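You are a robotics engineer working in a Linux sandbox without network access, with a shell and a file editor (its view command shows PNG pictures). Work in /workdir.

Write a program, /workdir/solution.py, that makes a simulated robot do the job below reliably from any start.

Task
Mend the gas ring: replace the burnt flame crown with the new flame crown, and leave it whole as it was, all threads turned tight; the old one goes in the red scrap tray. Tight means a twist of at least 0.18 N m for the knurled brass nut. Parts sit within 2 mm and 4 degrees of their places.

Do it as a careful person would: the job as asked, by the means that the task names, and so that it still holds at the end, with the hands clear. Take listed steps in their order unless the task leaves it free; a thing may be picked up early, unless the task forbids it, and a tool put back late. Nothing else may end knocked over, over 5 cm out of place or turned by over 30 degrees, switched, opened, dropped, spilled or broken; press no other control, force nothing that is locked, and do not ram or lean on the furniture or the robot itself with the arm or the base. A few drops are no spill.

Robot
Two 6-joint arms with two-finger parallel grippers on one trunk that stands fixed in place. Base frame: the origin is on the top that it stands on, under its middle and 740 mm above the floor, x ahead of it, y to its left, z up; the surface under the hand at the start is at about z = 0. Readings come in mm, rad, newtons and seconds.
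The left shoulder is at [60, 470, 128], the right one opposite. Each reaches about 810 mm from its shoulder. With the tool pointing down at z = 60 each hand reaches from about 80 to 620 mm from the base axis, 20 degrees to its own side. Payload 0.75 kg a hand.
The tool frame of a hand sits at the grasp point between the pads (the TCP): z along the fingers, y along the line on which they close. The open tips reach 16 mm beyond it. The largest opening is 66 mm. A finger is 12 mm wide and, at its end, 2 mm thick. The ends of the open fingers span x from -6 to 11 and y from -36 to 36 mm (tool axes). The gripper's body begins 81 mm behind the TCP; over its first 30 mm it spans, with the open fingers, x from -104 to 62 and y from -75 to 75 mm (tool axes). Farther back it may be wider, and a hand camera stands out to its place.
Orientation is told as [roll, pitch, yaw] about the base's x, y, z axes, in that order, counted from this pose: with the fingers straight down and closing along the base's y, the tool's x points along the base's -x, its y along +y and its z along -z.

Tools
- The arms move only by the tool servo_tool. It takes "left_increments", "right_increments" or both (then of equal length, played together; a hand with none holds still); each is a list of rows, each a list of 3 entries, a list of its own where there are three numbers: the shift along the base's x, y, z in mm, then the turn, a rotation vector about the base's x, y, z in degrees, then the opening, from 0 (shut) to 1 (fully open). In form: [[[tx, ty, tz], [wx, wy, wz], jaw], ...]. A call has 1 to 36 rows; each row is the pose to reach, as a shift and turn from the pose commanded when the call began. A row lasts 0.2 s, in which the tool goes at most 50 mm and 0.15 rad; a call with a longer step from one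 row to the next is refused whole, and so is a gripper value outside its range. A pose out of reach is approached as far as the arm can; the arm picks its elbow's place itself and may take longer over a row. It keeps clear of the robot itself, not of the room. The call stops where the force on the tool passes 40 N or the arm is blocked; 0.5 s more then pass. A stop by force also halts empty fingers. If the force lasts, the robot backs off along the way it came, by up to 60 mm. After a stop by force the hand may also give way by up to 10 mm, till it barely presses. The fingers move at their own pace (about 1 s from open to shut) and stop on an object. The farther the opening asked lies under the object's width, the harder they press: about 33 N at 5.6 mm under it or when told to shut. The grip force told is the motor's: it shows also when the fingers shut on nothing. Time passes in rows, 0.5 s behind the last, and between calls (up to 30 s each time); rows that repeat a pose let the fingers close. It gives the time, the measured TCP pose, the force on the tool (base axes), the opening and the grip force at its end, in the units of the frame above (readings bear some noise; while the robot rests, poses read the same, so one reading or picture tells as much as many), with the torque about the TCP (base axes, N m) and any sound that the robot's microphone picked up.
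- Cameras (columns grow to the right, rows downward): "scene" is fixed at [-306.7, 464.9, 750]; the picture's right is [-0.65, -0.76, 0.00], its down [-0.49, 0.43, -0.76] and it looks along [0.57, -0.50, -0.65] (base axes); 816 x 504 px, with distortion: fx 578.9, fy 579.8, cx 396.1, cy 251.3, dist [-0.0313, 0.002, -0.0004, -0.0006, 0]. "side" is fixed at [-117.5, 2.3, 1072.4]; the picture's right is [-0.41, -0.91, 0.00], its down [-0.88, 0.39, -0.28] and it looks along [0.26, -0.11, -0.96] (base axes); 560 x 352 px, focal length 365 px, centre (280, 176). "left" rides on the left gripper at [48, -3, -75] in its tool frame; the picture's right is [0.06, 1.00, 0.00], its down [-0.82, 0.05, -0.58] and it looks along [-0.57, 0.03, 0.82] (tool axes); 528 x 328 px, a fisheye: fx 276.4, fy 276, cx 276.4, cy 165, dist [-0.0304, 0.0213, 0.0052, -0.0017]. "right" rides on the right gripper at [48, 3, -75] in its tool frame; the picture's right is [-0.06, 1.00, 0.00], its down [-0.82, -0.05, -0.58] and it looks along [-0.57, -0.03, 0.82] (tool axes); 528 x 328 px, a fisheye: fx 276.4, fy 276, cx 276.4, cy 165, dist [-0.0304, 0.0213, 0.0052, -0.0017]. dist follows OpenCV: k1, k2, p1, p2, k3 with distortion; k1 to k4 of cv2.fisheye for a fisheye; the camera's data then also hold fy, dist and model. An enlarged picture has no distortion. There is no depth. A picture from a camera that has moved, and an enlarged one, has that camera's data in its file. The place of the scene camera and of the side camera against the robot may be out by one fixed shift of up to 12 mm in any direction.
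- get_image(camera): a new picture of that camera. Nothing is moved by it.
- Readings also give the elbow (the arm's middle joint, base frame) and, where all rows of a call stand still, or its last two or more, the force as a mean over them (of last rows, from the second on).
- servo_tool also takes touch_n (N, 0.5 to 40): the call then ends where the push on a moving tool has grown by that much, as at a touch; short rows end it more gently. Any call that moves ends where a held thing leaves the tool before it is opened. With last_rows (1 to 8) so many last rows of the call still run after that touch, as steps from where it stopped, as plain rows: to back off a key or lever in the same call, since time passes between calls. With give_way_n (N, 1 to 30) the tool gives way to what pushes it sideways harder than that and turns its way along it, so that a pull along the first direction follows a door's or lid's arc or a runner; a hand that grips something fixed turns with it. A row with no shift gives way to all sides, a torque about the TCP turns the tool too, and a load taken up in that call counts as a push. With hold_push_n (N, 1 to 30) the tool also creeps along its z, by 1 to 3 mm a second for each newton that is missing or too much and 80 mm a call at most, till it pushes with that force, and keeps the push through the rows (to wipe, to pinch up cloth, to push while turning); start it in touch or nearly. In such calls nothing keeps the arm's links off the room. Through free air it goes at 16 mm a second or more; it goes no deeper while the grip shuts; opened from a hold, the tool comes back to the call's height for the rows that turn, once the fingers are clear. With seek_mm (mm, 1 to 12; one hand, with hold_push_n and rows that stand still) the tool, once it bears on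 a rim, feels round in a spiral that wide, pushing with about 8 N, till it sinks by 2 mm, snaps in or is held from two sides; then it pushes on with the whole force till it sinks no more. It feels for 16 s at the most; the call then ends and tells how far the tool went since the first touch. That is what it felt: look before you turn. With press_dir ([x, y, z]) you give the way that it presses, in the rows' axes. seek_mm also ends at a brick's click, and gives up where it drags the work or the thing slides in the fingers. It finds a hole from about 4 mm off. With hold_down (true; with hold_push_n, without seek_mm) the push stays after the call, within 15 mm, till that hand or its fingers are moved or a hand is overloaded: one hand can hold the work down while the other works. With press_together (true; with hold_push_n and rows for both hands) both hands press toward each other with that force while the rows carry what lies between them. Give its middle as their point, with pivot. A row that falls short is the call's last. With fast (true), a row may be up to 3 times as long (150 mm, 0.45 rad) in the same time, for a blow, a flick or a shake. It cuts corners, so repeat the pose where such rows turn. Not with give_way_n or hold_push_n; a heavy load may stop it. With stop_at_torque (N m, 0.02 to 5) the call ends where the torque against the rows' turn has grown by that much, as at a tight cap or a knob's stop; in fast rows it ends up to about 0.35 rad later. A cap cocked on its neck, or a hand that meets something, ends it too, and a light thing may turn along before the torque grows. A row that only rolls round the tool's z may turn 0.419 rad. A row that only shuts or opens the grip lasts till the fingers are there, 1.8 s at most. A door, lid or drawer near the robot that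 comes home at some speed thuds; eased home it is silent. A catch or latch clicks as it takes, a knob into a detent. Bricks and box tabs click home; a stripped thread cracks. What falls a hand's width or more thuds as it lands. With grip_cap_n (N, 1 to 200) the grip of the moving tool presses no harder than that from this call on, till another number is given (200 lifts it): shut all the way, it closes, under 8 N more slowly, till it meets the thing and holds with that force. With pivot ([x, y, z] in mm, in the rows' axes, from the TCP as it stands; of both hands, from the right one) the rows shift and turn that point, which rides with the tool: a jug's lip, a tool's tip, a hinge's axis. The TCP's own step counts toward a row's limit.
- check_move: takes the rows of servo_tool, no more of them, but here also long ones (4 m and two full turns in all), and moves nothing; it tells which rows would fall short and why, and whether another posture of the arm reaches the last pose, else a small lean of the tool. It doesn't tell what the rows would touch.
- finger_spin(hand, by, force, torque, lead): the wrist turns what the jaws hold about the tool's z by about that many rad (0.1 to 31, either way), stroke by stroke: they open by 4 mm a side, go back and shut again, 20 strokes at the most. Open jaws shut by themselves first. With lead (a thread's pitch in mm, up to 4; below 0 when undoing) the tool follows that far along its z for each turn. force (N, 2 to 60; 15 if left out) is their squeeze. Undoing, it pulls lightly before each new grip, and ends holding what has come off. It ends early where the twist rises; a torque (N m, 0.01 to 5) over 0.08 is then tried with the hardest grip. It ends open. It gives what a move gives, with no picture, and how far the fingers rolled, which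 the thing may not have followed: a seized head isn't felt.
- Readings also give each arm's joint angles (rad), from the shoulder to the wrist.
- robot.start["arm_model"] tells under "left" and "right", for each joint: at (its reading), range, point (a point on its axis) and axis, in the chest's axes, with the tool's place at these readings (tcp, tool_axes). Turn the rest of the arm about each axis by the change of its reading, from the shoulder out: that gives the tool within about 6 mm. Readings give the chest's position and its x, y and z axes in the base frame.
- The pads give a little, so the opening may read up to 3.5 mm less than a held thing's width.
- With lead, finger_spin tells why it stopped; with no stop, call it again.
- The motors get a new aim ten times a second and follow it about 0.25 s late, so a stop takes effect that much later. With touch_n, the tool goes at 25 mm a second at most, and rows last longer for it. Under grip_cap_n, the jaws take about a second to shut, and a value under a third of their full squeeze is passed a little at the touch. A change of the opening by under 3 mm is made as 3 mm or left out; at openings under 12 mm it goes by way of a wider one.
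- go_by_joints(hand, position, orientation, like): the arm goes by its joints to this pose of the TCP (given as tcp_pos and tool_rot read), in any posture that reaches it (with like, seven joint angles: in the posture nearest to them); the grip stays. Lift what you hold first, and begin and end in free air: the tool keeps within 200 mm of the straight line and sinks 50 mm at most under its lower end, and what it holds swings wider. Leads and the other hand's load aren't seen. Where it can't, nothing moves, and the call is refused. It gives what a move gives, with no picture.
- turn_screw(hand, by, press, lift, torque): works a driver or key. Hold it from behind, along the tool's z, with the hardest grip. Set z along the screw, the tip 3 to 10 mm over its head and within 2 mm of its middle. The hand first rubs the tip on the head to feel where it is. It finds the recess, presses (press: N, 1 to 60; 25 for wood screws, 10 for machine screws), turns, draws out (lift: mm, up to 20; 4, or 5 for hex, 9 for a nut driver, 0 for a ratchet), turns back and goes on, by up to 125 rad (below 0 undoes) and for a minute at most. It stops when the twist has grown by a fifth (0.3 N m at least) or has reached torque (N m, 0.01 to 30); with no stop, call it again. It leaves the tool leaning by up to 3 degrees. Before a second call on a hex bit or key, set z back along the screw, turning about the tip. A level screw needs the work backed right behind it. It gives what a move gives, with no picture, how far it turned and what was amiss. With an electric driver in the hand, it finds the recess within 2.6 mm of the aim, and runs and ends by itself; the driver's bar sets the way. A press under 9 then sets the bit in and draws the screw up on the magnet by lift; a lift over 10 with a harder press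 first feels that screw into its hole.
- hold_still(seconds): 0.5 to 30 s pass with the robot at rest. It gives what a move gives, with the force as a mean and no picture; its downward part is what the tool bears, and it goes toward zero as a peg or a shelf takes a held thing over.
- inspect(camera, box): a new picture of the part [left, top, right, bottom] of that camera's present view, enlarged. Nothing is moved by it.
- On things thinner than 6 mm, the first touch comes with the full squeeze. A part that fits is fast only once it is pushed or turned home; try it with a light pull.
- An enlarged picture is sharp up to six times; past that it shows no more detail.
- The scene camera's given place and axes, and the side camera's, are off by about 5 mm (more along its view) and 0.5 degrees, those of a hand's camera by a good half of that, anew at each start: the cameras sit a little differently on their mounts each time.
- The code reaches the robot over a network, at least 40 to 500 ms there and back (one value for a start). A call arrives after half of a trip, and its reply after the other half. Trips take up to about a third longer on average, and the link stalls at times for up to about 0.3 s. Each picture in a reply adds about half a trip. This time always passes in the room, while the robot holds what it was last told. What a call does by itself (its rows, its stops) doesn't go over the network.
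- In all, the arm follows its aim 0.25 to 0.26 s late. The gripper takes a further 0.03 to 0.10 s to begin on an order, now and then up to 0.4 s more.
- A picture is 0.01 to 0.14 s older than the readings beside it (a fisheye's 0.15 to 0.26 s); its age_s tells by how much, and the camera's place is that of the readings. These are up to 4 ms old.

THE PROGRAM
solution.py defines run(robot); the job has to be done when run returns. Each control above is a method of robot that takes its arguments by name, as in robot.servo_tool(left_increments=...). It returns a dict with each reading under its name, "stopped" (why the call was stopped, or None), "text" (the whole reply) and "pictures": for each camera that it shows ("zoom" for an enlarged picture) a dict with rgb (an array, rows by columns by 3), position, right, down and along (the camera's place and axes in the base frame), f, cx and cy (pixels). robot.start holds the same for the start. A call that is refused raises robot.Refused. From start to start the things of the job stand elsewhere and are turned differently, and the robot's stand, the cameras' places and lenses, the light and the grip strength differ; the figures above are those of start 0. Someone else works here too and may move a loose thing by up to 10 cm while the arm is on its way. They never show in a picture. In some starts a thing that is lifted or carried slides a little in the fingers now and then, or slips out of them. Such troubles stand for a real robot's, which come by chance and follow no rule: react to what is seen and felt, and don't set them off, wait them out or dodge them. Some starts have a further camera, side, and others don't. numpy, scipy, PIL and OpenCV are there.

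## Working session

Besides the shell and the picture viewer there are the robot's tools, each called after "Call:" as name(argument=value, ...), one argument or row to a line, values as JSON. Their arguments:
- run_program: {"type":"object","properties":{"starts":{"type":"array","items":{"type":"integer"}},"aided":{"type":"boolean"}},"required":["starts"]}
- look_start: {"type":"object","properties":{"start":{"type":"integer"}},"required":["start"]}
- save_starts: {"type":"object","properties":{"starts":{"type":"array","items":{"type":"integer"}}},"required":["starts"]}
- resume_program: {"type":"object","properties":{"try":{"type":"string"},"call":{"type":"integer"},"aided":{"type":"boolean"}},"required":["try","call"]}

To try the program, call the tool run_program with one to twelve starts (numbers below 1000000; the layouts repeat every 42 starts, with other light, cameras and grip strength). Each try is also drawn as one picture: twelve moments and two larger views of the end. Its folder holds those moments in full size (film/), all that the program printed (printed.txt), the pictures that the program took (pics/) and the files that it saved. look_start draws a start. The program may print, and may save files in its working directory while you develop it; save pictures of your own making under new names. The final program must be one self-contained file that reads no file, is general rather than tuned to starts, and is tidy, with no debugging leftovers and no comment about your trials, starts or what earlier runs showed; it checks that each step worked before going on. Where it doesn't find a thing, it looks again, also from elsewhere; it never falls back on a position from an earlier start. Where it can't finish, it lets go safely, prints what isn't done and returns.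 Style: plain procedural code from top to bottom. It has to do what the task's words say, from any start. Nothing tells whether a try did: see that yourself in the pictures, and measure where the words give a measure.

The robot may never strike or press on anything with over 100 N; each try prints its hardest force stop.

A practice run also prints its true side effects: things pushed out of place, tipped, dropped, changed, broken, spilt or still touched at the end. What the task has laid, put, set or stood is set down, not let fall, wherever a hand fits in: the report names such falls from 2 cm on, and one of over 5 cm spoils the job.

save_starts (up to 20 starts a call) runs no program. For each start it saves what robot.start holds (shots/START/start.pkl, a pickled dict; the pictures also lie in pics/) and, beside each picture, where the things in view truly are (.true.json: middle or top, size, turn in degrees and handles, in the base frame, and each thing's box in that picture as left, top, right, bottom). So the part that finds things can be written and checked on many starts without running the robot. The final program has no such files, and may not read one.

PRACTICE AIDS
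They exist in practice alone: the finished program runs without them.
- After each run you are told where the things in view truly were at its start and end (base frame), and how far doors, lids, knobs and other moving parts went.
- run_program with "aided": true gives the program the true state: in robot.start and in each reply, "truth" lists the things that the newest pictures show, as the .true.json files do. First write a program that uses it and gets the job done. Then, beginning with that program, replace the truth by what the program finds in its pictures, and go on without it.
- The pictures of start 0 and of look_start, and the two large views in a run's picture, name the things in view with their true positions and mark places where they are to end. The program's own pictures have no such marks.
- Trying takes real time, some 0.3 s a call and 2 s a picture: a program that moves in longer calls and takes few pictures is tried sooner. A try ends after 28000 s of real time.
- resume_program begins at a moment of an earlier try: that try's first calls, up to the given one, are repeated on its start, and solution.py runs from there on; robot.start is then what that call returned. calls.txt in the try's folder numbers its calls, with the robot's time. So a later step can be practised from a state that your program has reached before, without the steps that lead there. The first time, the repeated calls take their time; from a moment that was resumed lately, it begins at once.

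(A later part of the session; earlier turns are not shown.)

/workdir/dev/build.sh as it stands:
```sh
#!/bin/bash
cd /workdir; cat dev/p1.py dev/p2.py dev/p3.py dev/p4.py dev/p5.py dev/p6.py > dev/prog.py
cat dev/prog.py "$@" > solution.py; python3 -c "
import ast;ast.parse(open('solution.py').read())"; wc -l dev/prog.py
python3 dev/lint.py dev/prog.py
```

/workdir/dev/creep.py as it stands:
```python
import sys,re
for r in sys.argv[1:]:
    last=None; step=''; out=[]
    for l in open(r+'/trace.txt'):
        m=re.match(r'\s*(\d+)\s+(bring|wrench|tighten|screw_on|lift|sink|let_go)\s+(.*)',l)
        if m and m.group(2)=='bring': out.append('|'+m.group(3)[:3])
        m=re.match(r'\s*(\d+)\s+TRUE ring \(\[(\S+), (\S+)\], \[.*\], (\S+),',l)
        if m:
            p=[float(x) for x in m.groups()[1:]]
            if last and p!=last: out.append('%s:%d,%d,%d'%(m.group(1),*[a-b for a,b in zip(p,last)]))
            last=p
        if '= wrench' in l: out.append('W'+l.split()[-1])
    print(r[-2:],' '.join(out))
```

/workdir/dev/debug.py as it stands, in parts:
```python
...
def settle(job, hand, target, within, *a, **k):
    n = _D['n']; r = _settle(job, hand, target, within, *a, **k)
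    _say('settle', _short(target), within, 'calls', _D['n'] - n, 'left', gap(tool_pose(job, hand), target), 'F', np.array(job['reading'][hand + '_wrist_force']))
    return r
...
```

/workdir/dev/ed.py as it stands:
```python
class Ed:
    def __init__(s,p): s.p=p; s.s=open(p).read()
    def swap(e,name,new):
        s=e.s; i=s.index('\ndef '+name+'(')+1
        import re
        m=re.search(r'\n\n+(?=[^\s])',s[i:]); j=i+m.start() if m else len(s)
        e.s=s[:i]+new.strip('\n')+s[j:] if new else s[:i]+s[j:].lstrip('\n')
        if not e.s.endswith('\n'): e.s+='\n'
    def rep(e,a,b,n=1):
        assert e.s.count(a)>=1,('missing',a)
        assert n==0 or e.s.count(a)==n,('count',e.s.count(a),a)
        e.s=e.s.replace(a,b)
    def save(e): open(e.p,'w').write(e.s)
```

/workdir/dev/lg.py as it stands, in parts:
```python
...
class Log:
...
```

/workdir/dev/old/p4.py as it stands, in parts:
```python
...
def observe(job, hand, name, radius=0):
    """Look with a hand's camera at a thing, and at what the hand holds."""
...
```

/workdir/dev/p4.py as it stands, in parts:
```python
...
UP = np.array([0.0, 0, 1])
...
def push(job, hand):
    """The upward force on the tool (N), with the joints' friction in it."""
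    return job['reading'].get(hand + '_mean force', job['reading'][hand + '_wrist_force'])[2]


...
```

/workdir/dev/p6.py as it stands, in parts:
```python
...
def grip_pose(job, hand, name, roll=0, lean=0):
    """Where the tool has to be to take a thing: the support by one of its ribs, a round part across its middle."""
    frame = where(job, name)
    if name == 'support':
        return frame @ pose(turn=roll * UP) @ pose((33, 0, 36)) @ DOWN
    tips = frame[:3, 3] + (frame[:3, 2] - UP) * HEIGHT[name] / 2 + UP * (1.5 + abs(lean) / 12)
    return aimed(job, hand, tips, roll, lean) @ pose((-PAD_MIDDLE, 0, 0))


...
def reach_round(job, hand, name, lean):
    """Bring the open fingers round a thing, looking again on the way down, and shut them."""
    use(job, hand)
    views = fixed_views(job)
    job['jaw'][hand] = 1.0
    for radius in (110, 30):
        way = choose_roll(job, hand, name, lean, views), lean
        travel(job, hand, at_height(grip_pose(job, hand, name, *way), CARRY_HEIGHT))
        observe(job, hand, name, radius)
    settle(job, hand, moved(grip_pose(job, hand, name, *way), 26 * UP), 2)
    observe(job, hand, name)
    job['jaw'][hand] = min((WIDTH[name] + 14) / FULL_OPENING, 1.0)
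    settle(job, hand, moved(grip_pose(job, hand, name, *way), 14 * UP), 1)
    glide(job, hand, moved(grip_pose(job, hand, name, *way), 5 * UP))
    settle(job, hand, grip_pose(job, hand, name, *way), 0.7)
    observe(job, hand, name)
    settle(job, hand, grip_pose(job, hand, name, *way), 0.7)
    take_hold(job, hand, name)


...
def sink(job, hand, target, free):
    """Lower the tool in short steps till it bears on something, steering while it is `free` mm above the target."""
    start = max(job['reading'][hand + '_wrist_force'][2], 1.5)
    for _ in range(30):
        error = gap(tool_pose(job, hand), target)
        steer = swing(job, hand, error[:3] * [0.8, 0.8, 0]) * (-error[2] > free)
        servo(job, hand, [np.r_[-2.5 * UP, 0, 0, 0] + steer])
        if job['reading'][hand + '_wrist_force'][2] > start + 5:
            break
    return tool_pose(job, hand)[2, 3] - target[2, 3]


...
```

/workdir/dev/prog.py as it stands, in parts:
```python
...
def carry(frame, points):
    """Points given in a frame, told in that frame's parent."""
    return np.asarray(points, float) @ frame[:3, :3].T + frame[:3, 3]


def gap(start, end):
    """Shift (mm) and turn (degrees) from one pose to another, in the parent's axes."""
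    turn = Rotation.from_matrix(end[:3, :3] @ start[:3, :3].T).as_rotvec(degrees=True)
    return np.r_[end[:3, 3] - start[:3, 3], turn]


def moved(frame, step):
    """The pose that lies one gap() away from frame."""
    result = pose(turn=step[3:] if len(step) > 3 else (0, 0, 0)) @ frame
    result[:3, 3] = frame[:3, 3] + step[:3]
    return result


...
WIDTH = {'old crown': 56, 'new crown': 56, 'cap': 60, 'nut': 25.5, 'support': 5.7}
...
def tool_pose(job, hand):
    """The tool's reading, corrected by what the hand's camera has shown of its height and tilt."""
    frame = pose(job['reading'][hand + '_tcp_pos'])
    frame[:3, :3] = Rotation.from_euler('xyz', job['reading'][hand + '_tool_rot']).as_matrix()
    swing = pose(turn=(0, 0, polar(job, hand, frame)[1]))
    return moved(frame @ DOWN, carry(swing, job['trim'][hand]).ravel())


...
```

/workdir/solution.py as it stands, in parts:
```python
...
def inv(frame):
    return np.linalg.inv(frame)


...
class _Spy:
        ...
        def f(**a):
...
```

```bash
cd /workdir; export OPENBLAS_NUM_THREADS=1; cat > /tmp/zs.py <<'EOF'
import sys; sys.path.insert(0,'/workdir/dev')
from lg import *
g=Log('runs/'+sys.argv[1])
for arg in sys.argv[2:]:
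    hand,a,b=arg.split(':'); a,b=int(a),int(b); print('--',arg)
    st=[e[4] for e in g.L if e[0]=='enter' and e[1]>=b][0]; prev=None
    for e in g.L:
        if e[0]=='call' and e[2]=='servo_tool' and a<=e[1]<=b:
            T=tool_pose({**st,'reading':e[4]},hand); r=e[3][hand+'_increments'][-1]
            print(e[1],'cmd',np.round(r[0],1),'tip',np.round(carry(T,(0,0,16)),1),'F',e[4][hand+'_wrist_force'])
EOF
python3 /tmp/zs.py 032_start2 left:459:476 right:649:668 left:524:547
```

```text
-- left:459:476
459 cmd [-0.9 -0.6  0. ] tip [173.7 174.3   2.3] F [-3.8, 1.9, 7.6]
460 cmd [-0.9 -0.6  0. ] tip [173.7 174.3   2.2] F [-1.7, 3.7, 11.8]
461 cmd [-0.9 -0.6  0. ] tip [174.  174.1   2.3] F [-3.0, 4.8, 9.6]
462 cmd [-1.3 -0.5  0. ] tip [174.  174.1   2.3] F [-1.9, 5.0, 9.0]
463 cmd [-1.3 -0.5  0. ] tip [174.3 174.1   2.6] F [-1.4, 4.4, 10.8]
464 cmd [-1.7 -0.5  0.1] tip [173.9 174.    2.2] F [-1.8, 3.7, 5.1]
465 cmd [-1.2 -0.4  0. ] tip [174.  173.9   2.2] F [1.0, 3.7, 7.8]
466 cmd [-1.2 -0.2  0. ] tip [174.  173.8   2.3] F [1.8, 2.8, 7.1]
467 cmd [-1.3 -0.2  0. ] tip [173.9 174.1   2.4] F [4.3, 4.4, 8.3]
468 cmd [-1.3 -0.5  0. ] tip [173.9 174.    2.4] F [3.7, 4.2, 5.6]
469 cmd [-1.3 -0.4  0. ] tip [174.  174.    2.7] F [4.6, 6.6, 8.6]
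470 cmd [-1.5 -0.4 -0. ] tip [170.4 172.6   2.2] F [3.9, 3.0, 4.9]
471 cmd [2.3 1.1 0. ] tip [169.9 172.5   2. ] F [2.0, 3.2, 4.9]
472 cmd [2.8 1.2 0. ] tip [169.7 172.4   2.5] F [-0.9, 4.5, 11.5]
473 cmd [3.3 1.4 0. ] tip [169.5 172.2   3. ] F [-3.1, 1.7, 10.0]
474 cmd [ 3.6  1.6 -0.3] tip [169.9 172.5   2.2] F [-4.0, 0.4, 3.3]
475 cmd [2.9 1.2 0. ] tip [170.8 173.5   2.7] F [-6.1, 1.4, 5.8]
476 cmd [ 2.1  0.3 -0. ] tip [170.9 173.3   3. ] F [-10.1, 3.3, 12.1]
-- right:649:668
649 cmd [-0.3  0.4 -8.6] tip [ 262.6 -270.4    6.9] F [0.5, -0.4, 1.4]
650 cmd [ 0.2  0.9 -5.1] tip [ 261.8 -268.9    2.1] F [-0.1, -0.7, 1.4]
651 cmd [ 0.8 -0.5 -0. ] tip [ 261.4 -269.2    1.2] F [-0.2, -0.1, 1.2]
652 cmd [ 1.2 -0.3  0. ] tip [ 263.9 -269.5    0.9] F [0.7, 0.0, 0.8]
653 cmd [-1.2  0.   0. ] tip [ 263.9 -269.5    0.9] F [2.0, 1.0, 3.0]
654 cmd [-1.2  0.   0. ] tip [ 263.8 -269.6    1. ] F [2.6, -0.2, 2.2]
655 cmd [-1.1  0.1  0. ] tip [ 263.7 -269.6    1. ] F [3.7, 1.1, 1.7]
656 cmd [-1.   0.1  0. ] tip [ 261.7 -269.2    1.3] F [2.7, 0.9, 2.9]
657 cmd [ 0.8 -0.2  0. ] tip [ 261.4 -269.3    1.3] F [1.2, 1.1, 1.7]
658 cmd [ 1.1 -0.1  0. ] tip [ 261.3 -269.5    1.3] F [-0.1, -0.6, 3.0]
659 cmd [1.2 0.  0. ] tip [ 262.  -270.4    1.1] F [0.1, -0.6, 0.5]
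660 cmd [0.5 0.9 0. ] tip [ 262.  -270.4    0.8] F [-1.2, -1.1, 8.5]
661 cmd [0.5 0.9 0. ] tip [ 262.1 -270.4    0.8] F [-1.7, -2.3, 8.1]
662 cmd [0.5 0.9 0. ] tip [ 262.3 -270.3    1. ] F [-2.3, -2.5, 10.9]
665 cmd [0.9 0.6 0. ] tip [ 262.3 -270.3    1. ] F [-2.8, -3.0, 10.1]
666 cmd [0.9 0.6 0. ] tip [ 262.4 -270.2    1. ] F [-4.0, -4.0, 13.4]
667 cmd [0.8 0.6 0. ] tip [ 262.4 -270.2    1. ] F [-4.8, -5.2, 13.2]
668 cmd [0.8 0.6 0. ] tip [ 262.4 -270.2    0.9] F [-6.9, -6.5, 15.5]
-- left:524:547
524 cmd [ 0.5 -0.1 -2.6] tip [259.1 -46.4  58. ] F [0.4, -0.2, 0.5]
525 cmd [0.3 0.6 1.6] tip [259.7 -45.5  57.7] F [0.7, -1.1, -0.3]
526 cmd [-0.2 -0.2  1.8] tip [258.9 -44.   57. ] F [0.3, 3.5, -1.0]
527 cmd [ 0.5 -1.6  2.5] tip [259.3 -45.7  57.5] F [0.0, -0.2, -0.1]
528 cmd [ 0.2 -0.   2. ] tip [259.2 -46.1  57.6] F [0.6, -2.3, -0.5]
529 cmd [0.3 0.4 2. ] tip [260.  -45.6  57.7] F [0.2, -1.4, -0.5]
530 cmd [-0.5 -0.1  1.9] tip [259.9 -45.6  57.8] F [1.5, -2.6, -1.8]
531 cmd [-0.4 -0.1  1.8] tip [258.2 -46.4  57.3] F [2.3, -6.3, -1.4]
532 cmd [1.2 0.6 2.3] tip [259.7 -45.2  57.6] F [2.2, -3.6, -2.2]
533 cmd [-0.2 -0.5  1.9] tip [259.6 -46.1  60.4] F [2.0, -6.5, -0.9]
534 cmd [-0.   0.2 -1.8] tip [259.3 -45.7  60.4] F [1.3, -3.4, -2.3]
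535 cmd [ 0.3 -0.2 -1.8] tip [259.3 -45.7  60.5] F [1.5, -3.5, -1.7]
536 cmd [ 0.3 -0.2 -1.9] tip [260.2 -45.3  60.6] F [0.1, -0.6, -1.0]
537 cmd [-0.6 -0.5 -2. ] tip [259.3 -45.2  60.6] F [0.5, 1.0, -0.8]
538 cmd [ 0.3 -0.6 -2. ] tip [259.3 -45.3  60.6] F [-1.1, 5.1, -1.1]
539 cmd [ 0.3 -0.5 -2. ] tip [259.3 -46.4  60.8] F [-0.5, 2.8, -0.6]
540 cmd [ 0.3  0.5 -2.2] tip [259.7 -46.9  59.5] F [-1.2, 2.6, -0.2]
541 cmd [-0.1  1.  -0. ] tip [259.7 -46.9  59.3] F [0.0, 2.0, -0.7]
542 cmd [-0.1  1.  -0. ] tip [259.8 -45.   58.7] F [-1.3, 3.9, -1.3]
543 cmd [-0.2 -0.8  0. ] tip [259.6 -44.2  58. ] F [-2.2, 5.2, -2.0]
544 cmd [-0.  -1.5  0. ] tip [259.8 -47.1  57.6] F [0.6, 2.1, -0.4]
545 cmd [-0.2  1.2  0. ] tip [259.2 -45.4  57.4] F [-1.9, 4.4, -0.8]
546 cmd [ 0.3 -0.3  2.2] tip [259.6 -47.2  57.7] F [1.0, -1.2, -0.6]
547 cmd [-0.   1.3  0. ] tip [258.8 -44.8  56.9] F [-0.5, 1.4, -1.9]
```

```bash
cd /workdir; sed -n '/^def grip_pose/,/^def crowding/p' runs/023_start1/solution.py | head -12; cat > /tmp/depth.py <<'EOF'
import sys,glob; sys.path.insert(0,'/workdir/dev')
from lg import *
for run in sys.argv[1:]:
    g=Log(run); out=[]
    for e in g.L:
        if e[0]=='enter' and e[2]=='let_go' and e[3][2]!='support':
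            P=e[4]['pose'][e[3][2]]; t=carry(inv(P),(2,0,16)); out.append('%s %.1f(x%.1f)'%(e[3][2][:3],t[2],P[0,3]))
    print(run[5:],' '.join(out))
EOF
export OPENBLAS_NUM_THREADS=1; python3 /tmp/depth.py runs/023_* runs/032_*
```

```text
def grip_pose(job, hand, name, roll=0, lean=0):
    """Where the tool has to be to take a thing: the support by one of its ribs, a round part across its middle."""
    frame = where(job, name)
    if name == 'support':
        return frame @ pose(turn=roll * UP) @ pose((33, 0, 36)) @ DOWN
    tips = frame[:3, 3] + UP * (2.5 + lean / 15)
    return aimed(job, hand, tips, roll, lean) @ pose((0 if name == 'nut' else -2, 0, 0))


def choose_roll(job, hand, name, lean, views):
    """An easy roll that takes the thing squarely and has the hand where the views show bare table behind it."""
    rolls = QUARTERS if name == 'support' else ROLLS
023_start1 nut 1.9(x0.9) cap 2.4(x2.0) old 3.1(x0.8) new 1.1(x2.3) cap 2.0(x2.4) nut 2.8(x1.0)
023_start14 nut 4.3(x-1.1) cap 2.3(x1.6) old 3.4(x4.2) new 2.3(x1.2) cap 2.7(x1.7) nut 2.3(x0.4)
023_start20 nut 1.5(x0.6) cap 3.8(x1.9) old 4.7(x3.9) new 2.0(x1.7) cap 2.6(x1.7) nut 3.1(x0.6)
023_start26 cap 3.2(x2.9) old 5.2(x4.6) new 1.1(x1.9) cap 2.0(x2.3)
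032_start15 nut 0.3(x3.3) nut 3.9(x-0.1) cap 2.5(x2.7) old 1.9(x2.4) new 1.1(x1.3) cap 0.1(x2.7) nut 5.9(x7.9) nut 11.0(x6.8) nut 7.0(x-5.1) nut 3.0(x-0.4)
032_start2 nut 1.0(x2.9) nut 2.5(x3.5) cap 2.7(x1.9) old 3.3(x2.7) new 1.6(x2.2) cap 0.6(x2.6) nut 4.1(x6.1) nut 10.4(x6.7) nut 6.2(x8.1) nut 0.7(x2.3)
```

```bash
cd /workdir; export OPENBLAS_NUM_THREADS=1; python3 - <<'EOF'
import sys; sys.path.insert(0,'dev')
from ed import *
e=Ed('dev/p6.py')
e.rep("UP * (1.5 + abs(lean) / 12)","UP * (1.2 + WIDTH[name] / 40 + abs(lean) / 12)")
e.rep("""    settle(job, hand, grip_pose(job, hand, name, *way), 0.7)
    observe(job, hand, name)
    settle(job, hand, grip_pose(job, hand, name, *way), 0.7)
""","""    settle(job, hand, grip_pose(job, hand, name, *way), 1)
    observe(job, hand, name)
    settle(job, hand, grip_pose(job, hand, name, *way), 0.8)
""")
e.save()
e=Ed('dev/p4.py')
e.rep("""        error = gap(tool_pose(job, hand), target)
        allowed = within * max(tries / 10, 1)
""","""        if push(job, hand) > 6 and abs(gap(tool_pose(job, hand), target)[2]) < 3.5:
            target = moved(target, 0.8 * UP)  # it has touched down already
        error = gap(tool_pose(job, hand), target)
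        allowed = within * max(tries / 7, 1)
""")
e.save()
EOF
dev/build.sh dev/debug.py; python3 dev/creep.py runs/032_*; for r in 032_start2 032_start15; do grep -B30 "TROUBLE the nut is not where" runs/$r/trace.txt | grep -E "observe|fit|reach_round" | cut -c1-130 | awk '!/ fit /||++c<3{print} !/ fit /{c=0}' | tail -6; done
```

```text
1191 dev/prog.py
unused: ['run'] long lines: []
15 |sup |nut W0.34 136:0,-1,0 153:-1,0,1 160:0,-1,0 169:-1,-3,1 |sup |nut |cap |old |new |cap |cap |nut |nut |nut |nut |nut 936:0,-1,0 999:0,-1,0 W0.37 1093:-1,0,0 1100:0,-1,0 1105:-1,-2,-1 W0.40 W0.40 |sup
t2 |sup |nut W0.32 131:0,-1,0 140:-1,-2,0 164:-1,-3,1 172:-1,-3,0 |sup |nut |cap |old |new |new |new |cap |cap |cap |cap |cap |nut |nut |nut |nut |nut |nut 1293:0,-1,1 1350:0,0,-1 W0.39 W0.39 W0.35 |sup
1126       fit +nut q 0.63 n 87 at [ 338.26 -213.46    0.7 ] yaw 115.2 moved [-0.   -0.01  0.07  0.01 -0.    0.35]
1127    observe  right nut 30
1129       fit +nut q 0.71 n 87 at [ 337.52 -212.91   -0.23] yaw 104.9 moved [-0.72  0.61 -0.23  0.02 -0.01 -0.21]
1131    observe  right nut
1133       fit +nut q 0.00 n 113 at [ 340.02 -209.91   -3.82] yaw 104.6 moved [ 2.53  3.04 -3.82 -0.01  0.   -0.32]
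1133       fit +nut q 0.00 n 161 at [ 311.72 -222.84    2.26] yaw 99.9 moved [ 0.84 -0.09  2.26 -0.    0.   -0.03]
 699       fit +nut q 0.94 n 77 at [ 229.91 -265.96   13.05] yaw -59.8 moved [ 0.34  0.79  0.8  -0.01  0.   -0.35]
 700    observe  right nut 30
 702       fit +nut q 0.92 n 79 at [ 229.87 -265.65   13.26] yaw -59.8 moved [-0.04  0.31  0.22 -0.    0.01  0.03]
 704    observe  right nut
 706       fit +nut q 0.00 n 122 at [ 227.97 -263.94   13.5 ] yaw -59.8 moved [-1.9   1.71  0.23 -0.    0.   -0.  ]
 706       fit +nut q 0.00 n 130 at [ 230.4  -240.93   13.08] yaw -64.7 moved [-0.17 -1.19 -0.18  0.   -0.    0.13]
```

```bash
cd /workdir; awk '$1>=1110&&$1<=1140' runs/032_start2/trace.txt | grep "TRUE nut"; awk '$1>=680&&$1<=712' runs/032_start15/trace.txt | grep "TRUE nut" | tail -3; export OPENBLAS_NUM_THREADS=1; python3 dev/steps.py runs/032_start2 right 158 174 | cut -c1-170
```

```text
1130       TRUE nut ([301.0, -263.0], [0.0, 13.0], 97.0, 0)
158 3.8 16 cmd [  0.0   0.0   0.0  -6.7   3.6 -300.0] mov [  0.5  -1.7  -0.4   1.6   0.7  60.5] F [ -0.2  -1.5  -0.1] 38.4
161 3.8 3 cmd [  0.6   0.9  -0.1   1.6   0.1  -0.0] mov [  0.3   3.0  -5.0   1.2  -0.1  -0.3] F [  2.4   5.2  -0.8] 38.4
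162 1.2 3 cmd [  0.3  -2.1   4.9   0.4   0.2   0.3] mov [  0.3  -2.2   3.9   0.1   0.3   0.1] F [  2.5   5.2  -0.3] 38.4
163 1.6 3 cmd [  0.0   0.0   0.0   0.0   0.0   0.0] mov [  0.3   0.2  -0.6   0.3   0.0  -0.1] F [  2.3   6.5  -0.7] 24.3
164 3.8 16 cmd [  0.0   0.0   0.8   7.9 -13.7 299.6] mov [ -2.5  -2.0   0.9  -3.0   1.2 -59.9] F [  0.7   4.8  -0.3] 24.3
165 1.4 3 cmd [  0.0   0.0   0.0   0.0   0.0   0.0] mov [  1.6   0.3   0.1   0.1  -0.5   0.0] F [  1.5   4.8  -0.1] 38.4
166 3.8 16 cmd [  0.0   0.0   0.0  -7.9  13.7 -300.2] mov [  0.5   0.7   0.4   2.7  -0.7  59.9] F [  0.8   3.5   0.0] 38.4
169 3.8 3 cmd [ -1.2  -1.1   0.0  -0.3   0.3   0.0] mov [ -0.3  -1.4   0.5  -0.4   0.1  -0.1] F [  1.2   2.2  -0.6] 38.4
170 1.2 3 cmd [ -0.9   0.3   0.0   0.1   0.2  -0.0] mov [ -1.3  -0.4   0.1   0.0   0.4  -0.2] F [ -0.3   2.7   0.0] 38.4
171 1.6 3 cmd [  0.0   0.0   0.0   0.0   0.0   0.0] mov [  0.8   0.9  -0.5   0.4  -0.1  -0.2] F [  2.5   6.1   0.3] 24.3
172 3.8 16 cmd [  0.0   0.0   0.8  11.0 -12.6 299.5] mov [ -2.1  -2.4   0.8  -3.8   0.9 -60.5] F [ -0.3   1.6  -0.3] 24.3
173 1.4 3 cmd [  0.0   0.0   0.0   0.0   0.0   0.0] mov [  1.4   1.9   0.2   0.6  -0.3  -0.0] F [  2.9   4.7   0.1] 38.1
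174 3.8 16 cmd [  0.0   0.0   0.0 -11.0  12.5 -299.0] mov [ -0.5   0.2   0.5   3.2  -0.7  61.2] F [  2.6   5.4  -0.2] 38.1
```

Call:
run_program(
  starts=[3,4,5,6,16,26],
  aided=true,
)

```text
start 3: the program ran to its end; ended at 1323 s after 807 calls; force stops 0; side effects: none; picture: runs/033_start3/film.png
truly, at the start (base frame, mm): cast iron gas ring middle [284.0, 66.0, 41.0], turned -62.0 degrees; new flame crown middle [213.0, 369.0, 7.0], turned -106.0 degrees; enamel burner cap middle [265.0, 102.0, 65.0], turned -62.0 degrees; pan support middle [265.0, 102.0, 75.0], turned -62.0 degrees; knurled brass nut middle [265.0, 102.0, 76.0], turned -62.0 degrees; burnt flame crown middle [265.0, 102.0, 53.0], turned -62.0 degrees; scrap top [461.0, -372.0, 4.0], turned -63.0 degrees; leaflet middle [574.0, 25.0, 133.0], turned -87.0 degrees; red scrap tray middle [461.0, -372.0, 13.0], turned -63.0 degrees
truly, at the end (base frame, mm): cast iron gas ring middle [283.0, 68.0, 41.0], turned -63.0 degrees; new flame crown middle [264.0, 104.0, 53.0], turned -136.0 degrees; enamel burner cap middle [264.0, 104.0, 64.0], turned -30.0 degrees; pan support middle [264.0, 105.0, 75.0], turned -63.0 degrees; knurled brass nut middle [264.0, 104.0, 75.0], turned 60.0 degrees; burnt flame crown middle [463.0, -370.0, 11.0], turned -123.0 degrees; scrap top [461.0, -372.0, 4.0], turned -63.0 degrees; red scrap tray middle [461.0, -372.0, 13.0], turned -63.0 degrees; short mould end middle [360.0, 582.0, 35.0], turned 0.0 degrees; draining block middle [360.0, 610.0, 10.0], turned -90.0 degrees; short mould end middle [360.0, 638.0, 35.0], turned 0.0 degrees
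Bringing the nut to the base: the base is not where it was.
The gas ring is mended.
calls 807 cpu 102

start 4: the program ran to its end; ended at 1389 s after 850 calls; force stops 0; side effects: none; picture: runs/033_start4/film.png
truly, at the start (base frame, mm): cast iron gas ring middle [244.0, 36.0, 41.0], turned -145.0 degrees; new flame crown middle [311.0, 325.0, 7.0], turned 26.0 degrees; enamel burner cap middle [277.0, 59.0, 65.0], turned -145.0 degrees; pan support middle [277.0, 59.0, 75.0], turned -145.0 degrees; knurled brass nut middle [277.0, 59.0, 76.0], turned -145.0 degrees; burnt flame crown middle [277.0, 59.0, 53.0], turned -145.0 degrees; scrap top [331.0, -389.0, 4.0], turned -126.0 degrees; leaflet middle [598.0, -120.0, 133.0], turned -83.0 degrees; red scrap tray middle [331.0, -389.0, 13.0], turned -126.0 degrees
truly, at the end (base frame, mm): cast iron gas ring middle [244.0, 36.0, 41.0], turned -145.0 degrees; new flame crown middle [277.0, 58.0, 53.0], turned -11.0 degrees; enamel burner cap middle [276.0, 58.0, 64.0], turned -88.0 degrees; pan support middle [277.0, 59.0, 75.0], turned -146.0 degrees; knurled brass nut middle [277.0, 58.0, 75.0], turned -164.0 degrees; burnt flame crown middle [330.0, -386.0, 11.0], turned 160.0 degrees; scrap top [332.0, -390.0, 4.0], turned -126.0 degrees; red scrap tray middle [332.0, -390.0, 13.0], turned -126.0 degrees; leaflet middle [598.0, -120.0, 133.0], turned -83.0 degrees
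Bringing the new crown to the base: the new crown slipped out of the fingers.
The gas ring is mended.
calls 850 cpu 65

start 5: the program ran to its end; ended at 1095 s after 868 calls; force stops 0; side effects: none; picture: runs/033_start5/film.png
truly, at the start (base frame, mm): cast iron gas ring middle [253.0, -60.0, 41.0], turned -103.0 degrees; new flame crown middle [307.0, 263.0, 7.0], turned 130.0 degrees; enamel burner cap middle [262.0, -21.0, 65.0], turned -103.0 degrees; pan support middle [262.0, -21.0, 75.0], turned -103.0 degrees; knurled brass nut middle [262.0, -21.0, 76.0], turned -103.0 degrees; burnt flame crown middle [262.0, -21.0, 53.0], turned -103.0 degrees; scrap top [434.0, -307.0, 4.0], turned -57.0 degrees; red scrap tray middle [434.0, -307.0, 13.0], turned -57.0 degrees; leaflet middle [575.0, 110.0, 133.0], turned -92.0 degrees
truly, at the end (base frame, mm): cast iron gas ring middle [252.0, -62.0, 41.0], turned -103.0 degrees; new flame crown middle [261.0, -22.0, 53.0], turned 92.0 degrees; enamel burner cap middle [262.0, -22.0, 64.0], turned -132.0 degrees; pan support middle [261.0, -23.0, 75.0], turned -103.0 degrees; knurled brass nut middle [261.0, -23.0, 75.0], turned 172.0 degrees; burnt flame crown middle [434.0, -307.0, 11.0], turned -148.0 degrees; scrap top [433.0, -305.0, 4.0], turned -57.0 degrees; red scrap tray middle [433.0, -305.0, 13.0], turned -57.0 degrees; short mould end middle [360.0, 582.0, 35.0], turned 0.0 degrees; draining block middle [360.0, 610.0, 10.0], turned -90.0 degrees; short mould end middle [360.0, 638.0, 35.0], turned 0.0 degrees; leaflet middle [575.0, 110.0, 133.0], turned -92.0 degrees
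The gas ring is mended.
calls 868 cpu 53

start 6: the program ran to its end; ended at 1159 s after 871 calls; force stops 0; side effects: none; picture: runs/033_start6/film.png
truly, at the start (base frame, mm): cast iron gas ring middle [291.0, -23.0, 41.0], turned -93.0 degrees; new flame crown middle [319.0, 269.0, 7.0], turned -146.0 degrees; enamel burner cap middle [293.0, 17.0, 65.0], turned -93.0 degrees; pan support middle [293.0, 17.0, 75.0], turned -93.0 degrees; knurled brass nut middle [293.0, 17.0, 76.0], turned -93.0 degrees; burnt flame crown middle [293.0, 17.0, 53.0], turned -93.0 degrees; scrap top [266.0, -338.0, 4.0], turned -54.0 degrees; red scrap tray middle [266.0, -338.0, 13.0], turned -54.0 degrees; leaflet middle [614.0, 35.0, 133.0], turned -90.0 degrees
truly, at the end (base frame, mm): cast iron gas ring middle [288.0, -20.0, 41.0], turned -93.0 degrees; new flame crown middle [290.0, 20.0, 53.0], turned -168.0 degrees; enamel burner cap middle [290.0, 20.0, 64.0], turned -44.0 degrees; pan support middle [291.0, 20.0, 75.0], turned -93.0 degrees; knurled brass nut middle [290.0, 20.0, 75.0], turned -73.0 degrees; burnt flame crown middle [266.0, -339.0, 11.0], turned -131.0 degrees; scrap top [266.0, -338.0, 4.0], turned -54.0 degrees; red scrap tray middle [266.0, -338.0, 13.0], turned -54.0 degrees; short mould end middle [360.0, 582.0, 35.0], turned 0.0 degrees; draining block middle [360.0, 610.0, 10.0], turned -90.0 degrees; short mould end middle [360.0, 638.0, 35.0], turned 0.0 degrees
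The gas ring is mended.
calls 871 cpu 71

start 16: the program ran to its end; ended at 1312 s after 878 calls; force stops 0; side effects: none; picture: runs/033_start16/film.png
truly, at the start (base frame, mm): cast iron gas ring middle [282.0, -27.0, 41.0], turned -135.0 degrees; new flame crown middle [491.0, 395.0, 7.0], turned -104.0 degrees; enamel burner cap middle [310.0, 2.0, 65.0], turned -135.0 degrees; pan support middle [310.0, 2.0, 75.0], turned -135.0 degrees; knurled brass nut middle [310.0, 2.0, 76.0], turned -135.0 degrees; burnt flame crown middle [310.0, 2.0, 53.0], turned -135.0 degrees; scrap top [226.0, -339.0, 4.0], turned -59.0 degrees; leaflet middle [603.0, -74.0, 133.0], turned -91.0 degrees; red scrap tray middle [226.0, -339.0, 13.0], turned -59.0 degrees
truly, at the end (base frame, mm): cast iron gas ring middle [279.0, -21.0, 41.0], turned -134.0 degrees; new flame crown middle [307.0, 8.0, 53.0], turned -149.0 degrees; enamel burner cap middle [307.0, 8.0, 64.0], turned -121.0 degrees; pan support middle [308.0, 7.0, 75.0], turned -134.0 degrees; knurled brass nut middle [307.0, 8.0, 75.0], turned 40.0 degrees; burnt flame crown middle [225.0, -338.0, 11.0], turned -163.0 degrees; scrap top [226.0, -339.0, 4.0], turned -59.0 degrees; red scrap tray middle [226.0, -339.0, 13.0], turned -59.0 degrees; short mould end middle [360.0, 582.0, 35.0], turned 0.0 degrees; draining block middle [360.0, 610.0, 10.0], turned -90.0 degrees; short mould end middle [360.0, 638.0, 35.0], turned 0.0 degrees
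Bringing the old crown to the tray: the fingers did not close on the old crown.
The gas ring is mended.
calls 878 cpu 57

start 26: the program ran to its end; ended at 1160 s after 940 calls; force stops 0; side effects: none; picture: runs/033_start26/film.png
truly, at the start (base frame, mm): cast iron gas ring middle [298.0, 61.0, 41.0], turned -59.0 degrees; new flame crown middle [434.0, 347.0, 7.0], turned 59.0 degrees; enamel burner cap middle [277.0, 95.0, 65.0], turned -59.0 degrees; pan support middle [277.0, 95.0, 75.0], turned -59.0 degrees; knurled brass nut middle [277.0, 95.0, 76.0], turned -59.0 degrees; burnt flame crown middle [277.0, 95.0, 53.0], turned -59.0 degrees; scrap top [265.0, -412.0, 4.0], turned -97.0 degrees; leaflet middle [580.0, 62.0, 133.0], turned -84.0 degrees; red scrap tray middle [265.0, -412.0, 13.0], turned -97.0 degrees
truly, at the end (base frame, mm): cast iron gas ring middle [297.0, 62.0, 41.0], turned -59.0 degrees; new flame crown middle [277.0, 96.0, 53.0], turned 16.0 degrees; enamel burner cap middle [276.0, 96.0, 64.0], turned -17.0 degrees; pan support middle [277.0, 96.0, 75.0], turned -59.0 degrees; knurled brass nut middle [276.0, 96.0, 75.0], turned 126.0 degrees; burnt flame crown middle [267.0, -415.0, 11.0], turned -160.0 degrees; scrap top [265.0, -412.0, 4.0], turned -97.0 degrees; red scrap tray middle [265.0, -412.0, 13.0], turned -97.0 degrees; short mould end middle [360.0, 582.0, 35.0], turned 0.0 degrees; draining block middle [360.0, 610.0, 10.0], turned -90.0 degrees; short mould end middle [360.0, 638.0, 35.0], turned 0.0 degrees
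Bringing the cap to the base: the cap slipped out of the fingers.
Bringing the nut to the base: the nut is not where it was.
The gas ring is mended.
calls 940 cpu 51
```

```bash
cd /workdir; export OPENBLAS_NUM_THREADS=1; python3 dev/creep.py runs/033_*; for r in 3 16 26; do echo == $r; grep -B40 -E "TROUBLE the (base|fingers|nut)" runs/033_start$r/trace.txt | cut -c1-150 | awk '!/ fit /||++c<3{print} !/ fit /{c=0}' | tail -12; done; for r in 4 5; do grep -B4 -A1 "TRUE tray" runs/033_start$r/trace.txt | tail -n +8 | cut -c1-130 | grep -v " fit " | tail -8; done
```

```text
16 |sup |nut 92:0,0,-1 W0.29 123:-1,3,1 130:-1,2,1 139:-1,1,0 |cap |old |old |new |cap |nut W0.39 W0.38 W0.39 |sup
26 |sup |nut 100:-1,0,0 W0.32 160:0,1,0 |cap |old |new |cap |cap |nut |nut W0.33 W0.41 W0.40 |sup
t3 |sup |nut W0.33 106:0,1,0 132:-1,0,0 |cap |old |new |cap |nut |nut 598:0,1,0 W0.40 694:0,0,-1 W0.38 W0.38 |sup
t4 |sup |nut 84:0,1,0 W0.23 |cap 210:-1,0,0 |old 260:0,-1,0 |new |new |cap |nut 657:1,0,0 W0.40 718:0,-1,0 W0.36 747:0,1,0 W0.41 |sup
t5 |sup |nut W0.26 |cap |old |new |cap |nut 626:-1,-2,0 W0.38 W0.38 W0.33 |sup
t6 |sup |nut 102:-1,0,-1 W0.32 142:0,1,1 162:-1,0,0 177:0,1,0 |cap 262:0,1,0 |old 317:0,-1,0 |new |cap |nut 651:0,1,0 W0.39 750:-1,0,0 W0.37 W0.34 |sup 854:1,0,0 857:-1,0,0
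== 3
 540       trim [-0.76  0.48  0.79]
 540       fit nut q 0.63 n 127 at [263.16 101.47  75.63] yaw -103.0 moved [ 0.07  0.28 -0.59  1.05 -0.4   0.15]
 540       fit nut q 0.62 n 127 at [263.1  101.21  75.79] yaw -103.2 moved [-0.05 -0.03  0.79  0.   -0.   -0.08]
 540       part nut [ 0.04 -0.05 75.79] tilt 0.0 yaw -0.1 True ([265.0, 103.0], [75.0, 88.0], 76.0, 0)
 543    settle [263.1 101.2  95. ] 0.9 calls 3 left [0.1  0.51 0.05 0.46 0.19 0.25] F [-0.4  0.6 -0.2]
 544    jaw 0 -> 24.3 32.8 shift [-0.2   0.2  -0.1   0.17 -0.   -0.11]
 545       TRUE nut ([265.0, 103.0], [74.0, 87.0], 137.0, 0)
 546    jaw 38 -> 38.1 0.0 shift [ 1.3   0.2   0.1   0.   -0.33 -0.18]
 547    observe  left nut
 549       fit +base q 0.43 n 864 at [262.97 100.93  69.61] yaw -104.7 moved [-0.18 -0.31 -0.39  0.21  0.05 -1.59]
 549       fit +base q 0.42 n 878 at [262.97 100.92  69.67] yaw -111.5 moved [-0.   -0.01  0.06 -0.02  0.01 -1.81]
 549   TROUBLE the base is not where it was
== 16
 293    settle [307.5  12.3  78.6] 1 calls 9 left [-0.47  0.32 -0.42  0.19  0.06 -0.2 ] F [-3.5 -5.1 -1.5]
 297    settle [307.5  12.3  64.6] 1 calls 3 left [-0.47  0.62 -0.52 -0.11  0.09  0.27] F [-0.2 -0.6  1.8]
 297    observe  right old crown
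 299       fit +base q 0.63 n 1772 at [306.86  10.23  70.52] yaw -135.6 moved [ 0.13 -0.12  0.52 -0.06  0.04 -0.02]
 299       fit +base q 0.62 n 1789 at [306.85  10.22  70.52] yaw -135.6 moved [-0.   -0.    0.01 -0.   -0.   -0.  ]
 299       trim [1.9  0.49 0.59]
 299       fit old crown q 0.58 n 1037 at [306.79  10.51  45.84] yaw -135.1 moved [ 0.05  0.1  -0.16  0.01 -0.02  0.01]
 299       fit old crown q 0.59 n 1041 at [306.73  10.45  46.  ] yaw -135.1 moved [-0.05 -0.07 -0.   -0.    0.    0.01]
 299       part old crown [-0.08 -0.24 46.  ] tilt 0.0 yaw 0.5 True ([307.0, 8.0], [46.0, 60.0], -134.0, 0)
 299    settle [307.6  12.2  64.6] 0.8 calls 0 left [-0.35  0.53 -0.01 -0.17  0.12  0.25] F [-0.2 -0.6  1.8]
 300    jaw 0 -> 62.6 32.3 shift [-1.1  -1.3  -4.7  -0.66  0.47  0.06]
 300   TROUBLE the fingers did not close on the old crown
== 26
 583    choose_roll  left nut 0 [,]
 583    = choose_roll -30
 584    settle [322.4 271.5 135. ] 5 calls 0 left [-1.14 -0.26  0.93 -0.14 -0.17  0.36] F [-2.1  2.3 -0.8]
 584    observe  left nut 30
 586       fit +nut q 0.84 n 86 at [321.33 273.64   1.15] yaw -44.8 moved [-0.26  0.27  1.15 -0.04 -0.01  0.4 ]
 586       trim [-0.08 -4.01 -0.77]
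 587       TRUE nut ([280.0, 344.0], [0.0, 13.0], 151.0, 0)
 588    settle [322.1 271.9  43.8] 2 calls 2 left [-0.5  -0.81  0.32 -0.26  0.19 -0.42] F [0.6 0.2 1.3]
 588    observe  left nut
 590       fit +nut q 0.00 n 130 at [321.31 273.73  -0.  ] yaw -44.8 moved [ 0.  0. -0. -0.  0.  0.]
 590       fit +nut q 0.00 n 72 at [292.81 243.38   0.55] yaw -49.8 moved [-0.5  -0.95  0.55  0.   -0.    0.01]
 590   TROUBLE the nut is not where it was
 282        TRUE old crown ([332.0, -385.0], [4.0, 19.0], 160.0, 1)
 282        TRUE tray ([332.0, -389.0], [0.0, 25.0], -126.0, 0)
 282    = sink 0.72
 282    let_go  right old crown tray
 283        TRUE old crown ([330.0, -386.0], [4.0, 19.0], 160.0, 1)
 284        TRUE old crown ([330.0, -386.0], [4.0, 18.0], 160.0, 0)
 284        TRUE tray ([332.0, -390.0], [0.0, 25.0], -126.0, 0)
 284     jaw 70 -> 66.0 0.1 shift [-0.4  -0.3   0.   -0.01  0.1  -0.29]
 319        TRUE old crown ([434.0, -308.0], [4.0, 18.0], -148.0, 0)
 319    = sink -0.06
 319    let_go  right old crown tray
 321        TRUE old crown ([434.0, -307.0], [4.0, 18.0], -148.0, 0)
 321        TRUE tray ([433.0, -305.0], [0.0, 25.0], -57.0, 0)
 321     jaw 70 -> 65.5 0.1 shift [ 0.4  -1.6   0.1  -0.46 -0.07  0.01]
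```

```bash
cd /workdir; export OPENBLAS_NUM_THREADS=1; python3 dev/lg.py 1.0 2 033_start3:548,549; grep -E "fit \+base" runs/033_start3/trace.txt | awk '$1==549||$1==540' | cut -c1-140;  python3 dev/steps.py runs/033_start3 left 543 547 | cut -c1-170; cat dev/margins.py | head -30
```

```text
 540       fit +base q 0.51 n 882 at [263.08 101.49  70.12] yaw -111.4 moved [-0.43  0.88  0.12  0.39  0.04  3.53]
 540       fit +base q 0.55 n 842 at [263.1  101.5   70.15] yaw -103.1 moved [ 0.03  0.01  0.03 -0.03 -0.01  3.32]
 540       fit +base q 0.51 n 883 at [263.07 101.49  70.15] yaw -111.1 moved [-0.   -0.    0.03 -0.02 -0.    0.28]
 540       fit +base q 0.54 n 848 at [263.11 101.51  70.14] yaw -103.1 moved [ 0.03  0.02  0.02 -0.04  0.02 -1.67]
 540       fit +base q 0.51 n 880 at [263.07 101.48  70.14] yaw -111.3 moved [-0.04 -0.02 -0.01  0.02 -0.03  1.81]
 540       fit +base q 0.54 n 843 at [263.1  101.51  70.15] yaw -103.1 moved [ 0.    0.01 -0.   -0.   -0.   -0.02]
 540       fit +base q 0.54 n 850 at [263.1  101.51  70.16] yaw -104.2 moved [-0.    0.    0.01 -0.01 -0.03  3.94]
 549       fit +base q 0.43 n 864 at [262.97 100.93  69.61] yaw -104.7 moved [-0.18 -0.31 -0.39  0.21  0.05 -1.59]
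 549       fit +base q 0.42 n 878 at [262.97 100.92  69.67] yaw -111.5 moved [-0.   -0.01  0.06 -0.02  0.01 -1.81]
 549       fit +base q 0.43 n 872 at [262.97 100.91  69.65] yaw -111.6 moved [-0.01 -0.02  0.05 -0.01 -0.02  3.14]
 549       fit +base q 0.43 n 865 at [262.99 100.94  69.6 ] yaw -102.9 moved [ 0.01  0.02 -0.   -0.01  0.   -3.25]
 549       fit +base q 0.43 n 873 at [262.96 100.92  69.66] yaw -111.6 moved [-0.02 -0.02  0.06 -0.02 -0.    1.38]
 549       fit +base q 0.43 n 869 at [262.98 100.9   69.66] yaw -105.8 moved [-0.01 -0.04  0.05 -0.01  0.    2.18]
 549       fit +base q 0.41 n 890 at [263.01 101.    69.52] yaw -94.4 moved [ 0.02  0.05 -0.09  0.02 -0.01 -1.44]
543 1.5 3 cmd [  1.3  -2.2   0.0  -0.6  -0.4   0.0] mov [  1.2  -2.7   0.4  -0.7  -0.3  -0.1] F [ -0.4   0.6  -0.2] 37.5
544 1.7 3 cmd [  0.0   0.0   0.0   0.0   0.0   0.0] mov [ -0.2   0.2  -0.1   0.2  -0.0  -0.1] F [ -1.9   3.8   0.5] 24.3
545 4.6 16 cmd [  0.0   0.0  -0.8   3.6 -12.5 -299.7] mov [ -0.1  -0.4  -1.0   0.0   1.4  60.4] F [ -1.0   2.1   1.5] 24.3
546 1.7 3 cmd [  0.0   0.0   0.0   0.0   0.0   0.0] mov [  1.3   0.2   0.1   0.0  -0.3  -0.2] F [ -0.7   1.2   0.0] 38.1
547 4.1 16 cmd [  0.0   0.0   0.0  -3.6  12.5 299.7] mov [ -0.4  -1.7  -0.1  -0.1  -1.3 -60.5] F [ -0.2   1.1  -0.2] 38.1
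import sys,re,glob,collections
out=collections.defaultdict(list)
for r in sys.argv[1:]:
    L=open(r+'/trace.txt').read().split('\n'); step=''; last=[]
    for i,l in enumerate(L):
        m=re.match(r'\s*(\d+)\s+bring\s+(.*)',l)
        if m: step=m.group(2)
        if 'TROUBLE' in l and 'not where' in l: break
        if re.match(r'\s*\d+\s+observe',l):
            j=i+1; fits=collections.OrderedDict(); ph='a'
            while j<len(L) and re.match(r'\s*\d+\s+(fit|trim|part|TRUE)',L[j]):
                if 'trim' in L[j]: ph='b'
                m=re.match(r'\s*(\d+)\s+fit (.*) q (\S+) n (\d+)',L[j])
                if m: fits.setdefault((ph,m.group(2)),[]).append((float(m.group(3)),int(m.group(4))))
                j+=1
            for (ph,w),v in fits.items():
                kind='body' if w[0]=='+' else 'held' if ph=='a' else 'part'
                out[(step,kind,w)].append((v[0] if kind=='part' else max(v)))
for k,v in out.items():
    v=sorted(v); print('%-16s %-5s %-11s'%k,len(v),'min',' '.join('%.2f/%d'%x for x in v[:4]),'med %.2f/%d'%v[len(v)//2])
```

View /tmp/m.png

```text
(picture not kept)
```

```bash
cd /workdir; python3 - <<'EOF'
import re
best={}
for l in open('runs/033_start3/trace.txt'):
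    m=re.match(r'\s*(\d+)\s+fit \+base q (\S+) n (\d+).*yaw (\S+)',l)
    if m:
        n=int(m[1]); best.setdefault(n,[]).append((float(m[2]),float(m[4])))
print(' '.join('%d:%.2f/%.0f'%(n,*max(v)) for n,v in best.items()))
EOF
awk '$1>=518&&$1<=560' runs/033_start3/trace.txt | grep -v " fit " | cut -c1-150
```

```text
8:0.81/-62 18:0.89/-66 21:0.89/-66 25:0.88/-66 30:0.87/-66 64:0.92/-66 67:0.93/-66 80:0.84/-66 101:0.74/-66 110:0.78/-66 116:0.77/-66 123:0.77/-66 129:0.77/-66 136:0.77/-66 142:0.76/-66 151:0.77/-66 161:0.80/-66 168:0.78/-66 174:0.87/-66 209:0.91/-66 212:0.92/-66 219:0.91/-66 227:0.86/-66 263:0.64/-65 266:0.67/-110 270:0.63/-110 281:0.58/-110 349:0.60/-114 352:0.59/-100 357:0.58/-96 366:0.60/-109 388:0.56/-110 395:0.56/-110 427:0.63/-110 430:0.66/-126 434:0.55/-125 440:0.55/-125 460:0.49/-126 467:0.61/-114 496:0.65/-94 499:0.68/-98 503:0.64/-96 507:0.62/-99 515:0.59/-99 522:0.64/-100 525:0.65/-104 528:0.66/-115 540:0.55/-103 549:0.43/-103 559:0.85/-66 561:0.85/-66 565:0.88/-66 568:0.91/-66 578:0.77/-66 587:0.74/-66 596:0.70/-66 602:0.70/-66 608:0.68/-66 619:0.69/-66 626:0.73/-66 635:0.89/-66 638:0.92/-66 649:0.76/-66 655:0.82/-66 681:0.81/-66 704:0.83/-66 762:0.83/-66 765:0.88/-66 769:0.80/-66 779:0.78/-66 792:0.78/-66 799:0.89/-66
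 519     settle [264.   99.5 127.3] 4 calls 2 left [-0.7   0.4   0.2   0.05  0.03  0.  ] F [-0.3  0.  -3.7]
 520     jaw 66 -> 65.6 0.1 shift [ 0.3  -0.4   1.   -0.05 -0.03 -0.  ]
 520   observe  left nut
 522      trim [-0.91  0.86  0.98]
 522      part nut [ 0.11 -0.15 75.83] tilt 0.0 yaw -0.2 True ([265.0, 103.0], [75.0, 88.0], 76.0, 0)
 522   screw_on  left
 523    settle [264.7  99.  135. ] 5 calls 0 left [ 0.78  0.9   0.01 -0.05 -0.28 -0.07] F [ 0.7 -1.8 -1.4]
 523    observe  left nut 110
 525       trim [-0.75  0.71  1.05]
 525       part nut [ 0.03 -0.06 76.09] tilt 0.0 yaw -0.3 True ([265.0, 103.0], [75.0, 88.0], 76.0, 0)
 526    settle [264.4  98.9 135. ] 5 calls 0 left [-0.37  1.74 -1.35  0.42 -0.2  -0.1 ] F [ 2.5 -3.4 -0.3]
 526    observe  left nut 30
 528       trim [-0.62  0.6   1.13]
 528       part nut [ 0.06 -0.06 76.22] tilt 0.0 yaw -0.0 True ([265.0, 103.0], [75.0, 88.0], 76.0, 0)
 532    settle [264.4  98.8 125. ] 2 calls 4 left [ 0.59  0.84  0.92  0.45 -0.43 -0.11] F [0.8 0.5 1.9]
 536    jaw 38 -> 37.5 0.1 shift [ 0.2   0.4   0.1   0.06 -0.06 -0.  ]
 538    settle [263.4 100.6 112.2] 2 calls 2 left [-0.57  0.49  0.04  0.09  0.13 -0.35] F [ 2.  -3.8 -0.4]
 538    observe  left nut
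 540       trim [-0.76  0.48  0.79]
 540       part nut [ 0.04 -0.05 75.79] tilt 0.0 yaw -0.1 True ([265.0, 103.0], [75.0, 88.0], 76.0, 0)
 543    settle [263.1 101.2  95. ] 0.9 calls 3 left [0.1  0.51 0.05 0.46 0.19 0.25] F [-0.4  0.6 -0.2]
 544    jaw 0 -> 24.3 32.8 shift [-0.2   0.2  -0.1   0.17 -0.   -0.11]
 545       TRUE nut ([265.0, 103.0], [74.0, 87.0], 137.0, 0)
 546    jaw 38 -> 38.1 0.0 shift [ 1.3   0.2   0.1   0.   -0.33 -0.18]
 547    observe  left nut
 549   TROUBLE the base is not where it was
 549  back_off 
 550   jaw 48.1 -> 48.3 0.0 shift [-0.5 -0.2 -0.2 -0.  -0.  -0. ]
 552   jaw 66 -> 65.9 0.1 shift [ 0.2  -0.4   0.9  -0.12 -0.11 -0.12]
 553   jaw 75.9 -> 65.9 0.2 shift [0. 0. 0. 0. 0. 0.]
 555   jaw 66 -> 65.9 0.0 shift [0. 0. 0. 0. 0. 0.]
 555  bring  nut base
 555   spot_near  base
 557    settle [234.2 153.8 165. ] 5 calls 1 left [ 0.38  0.58 -0.84 -0.4  -0.07  0.18] F [ 3.1 -4.   1.3]
 557    observe  left
 559    observe  left base
```

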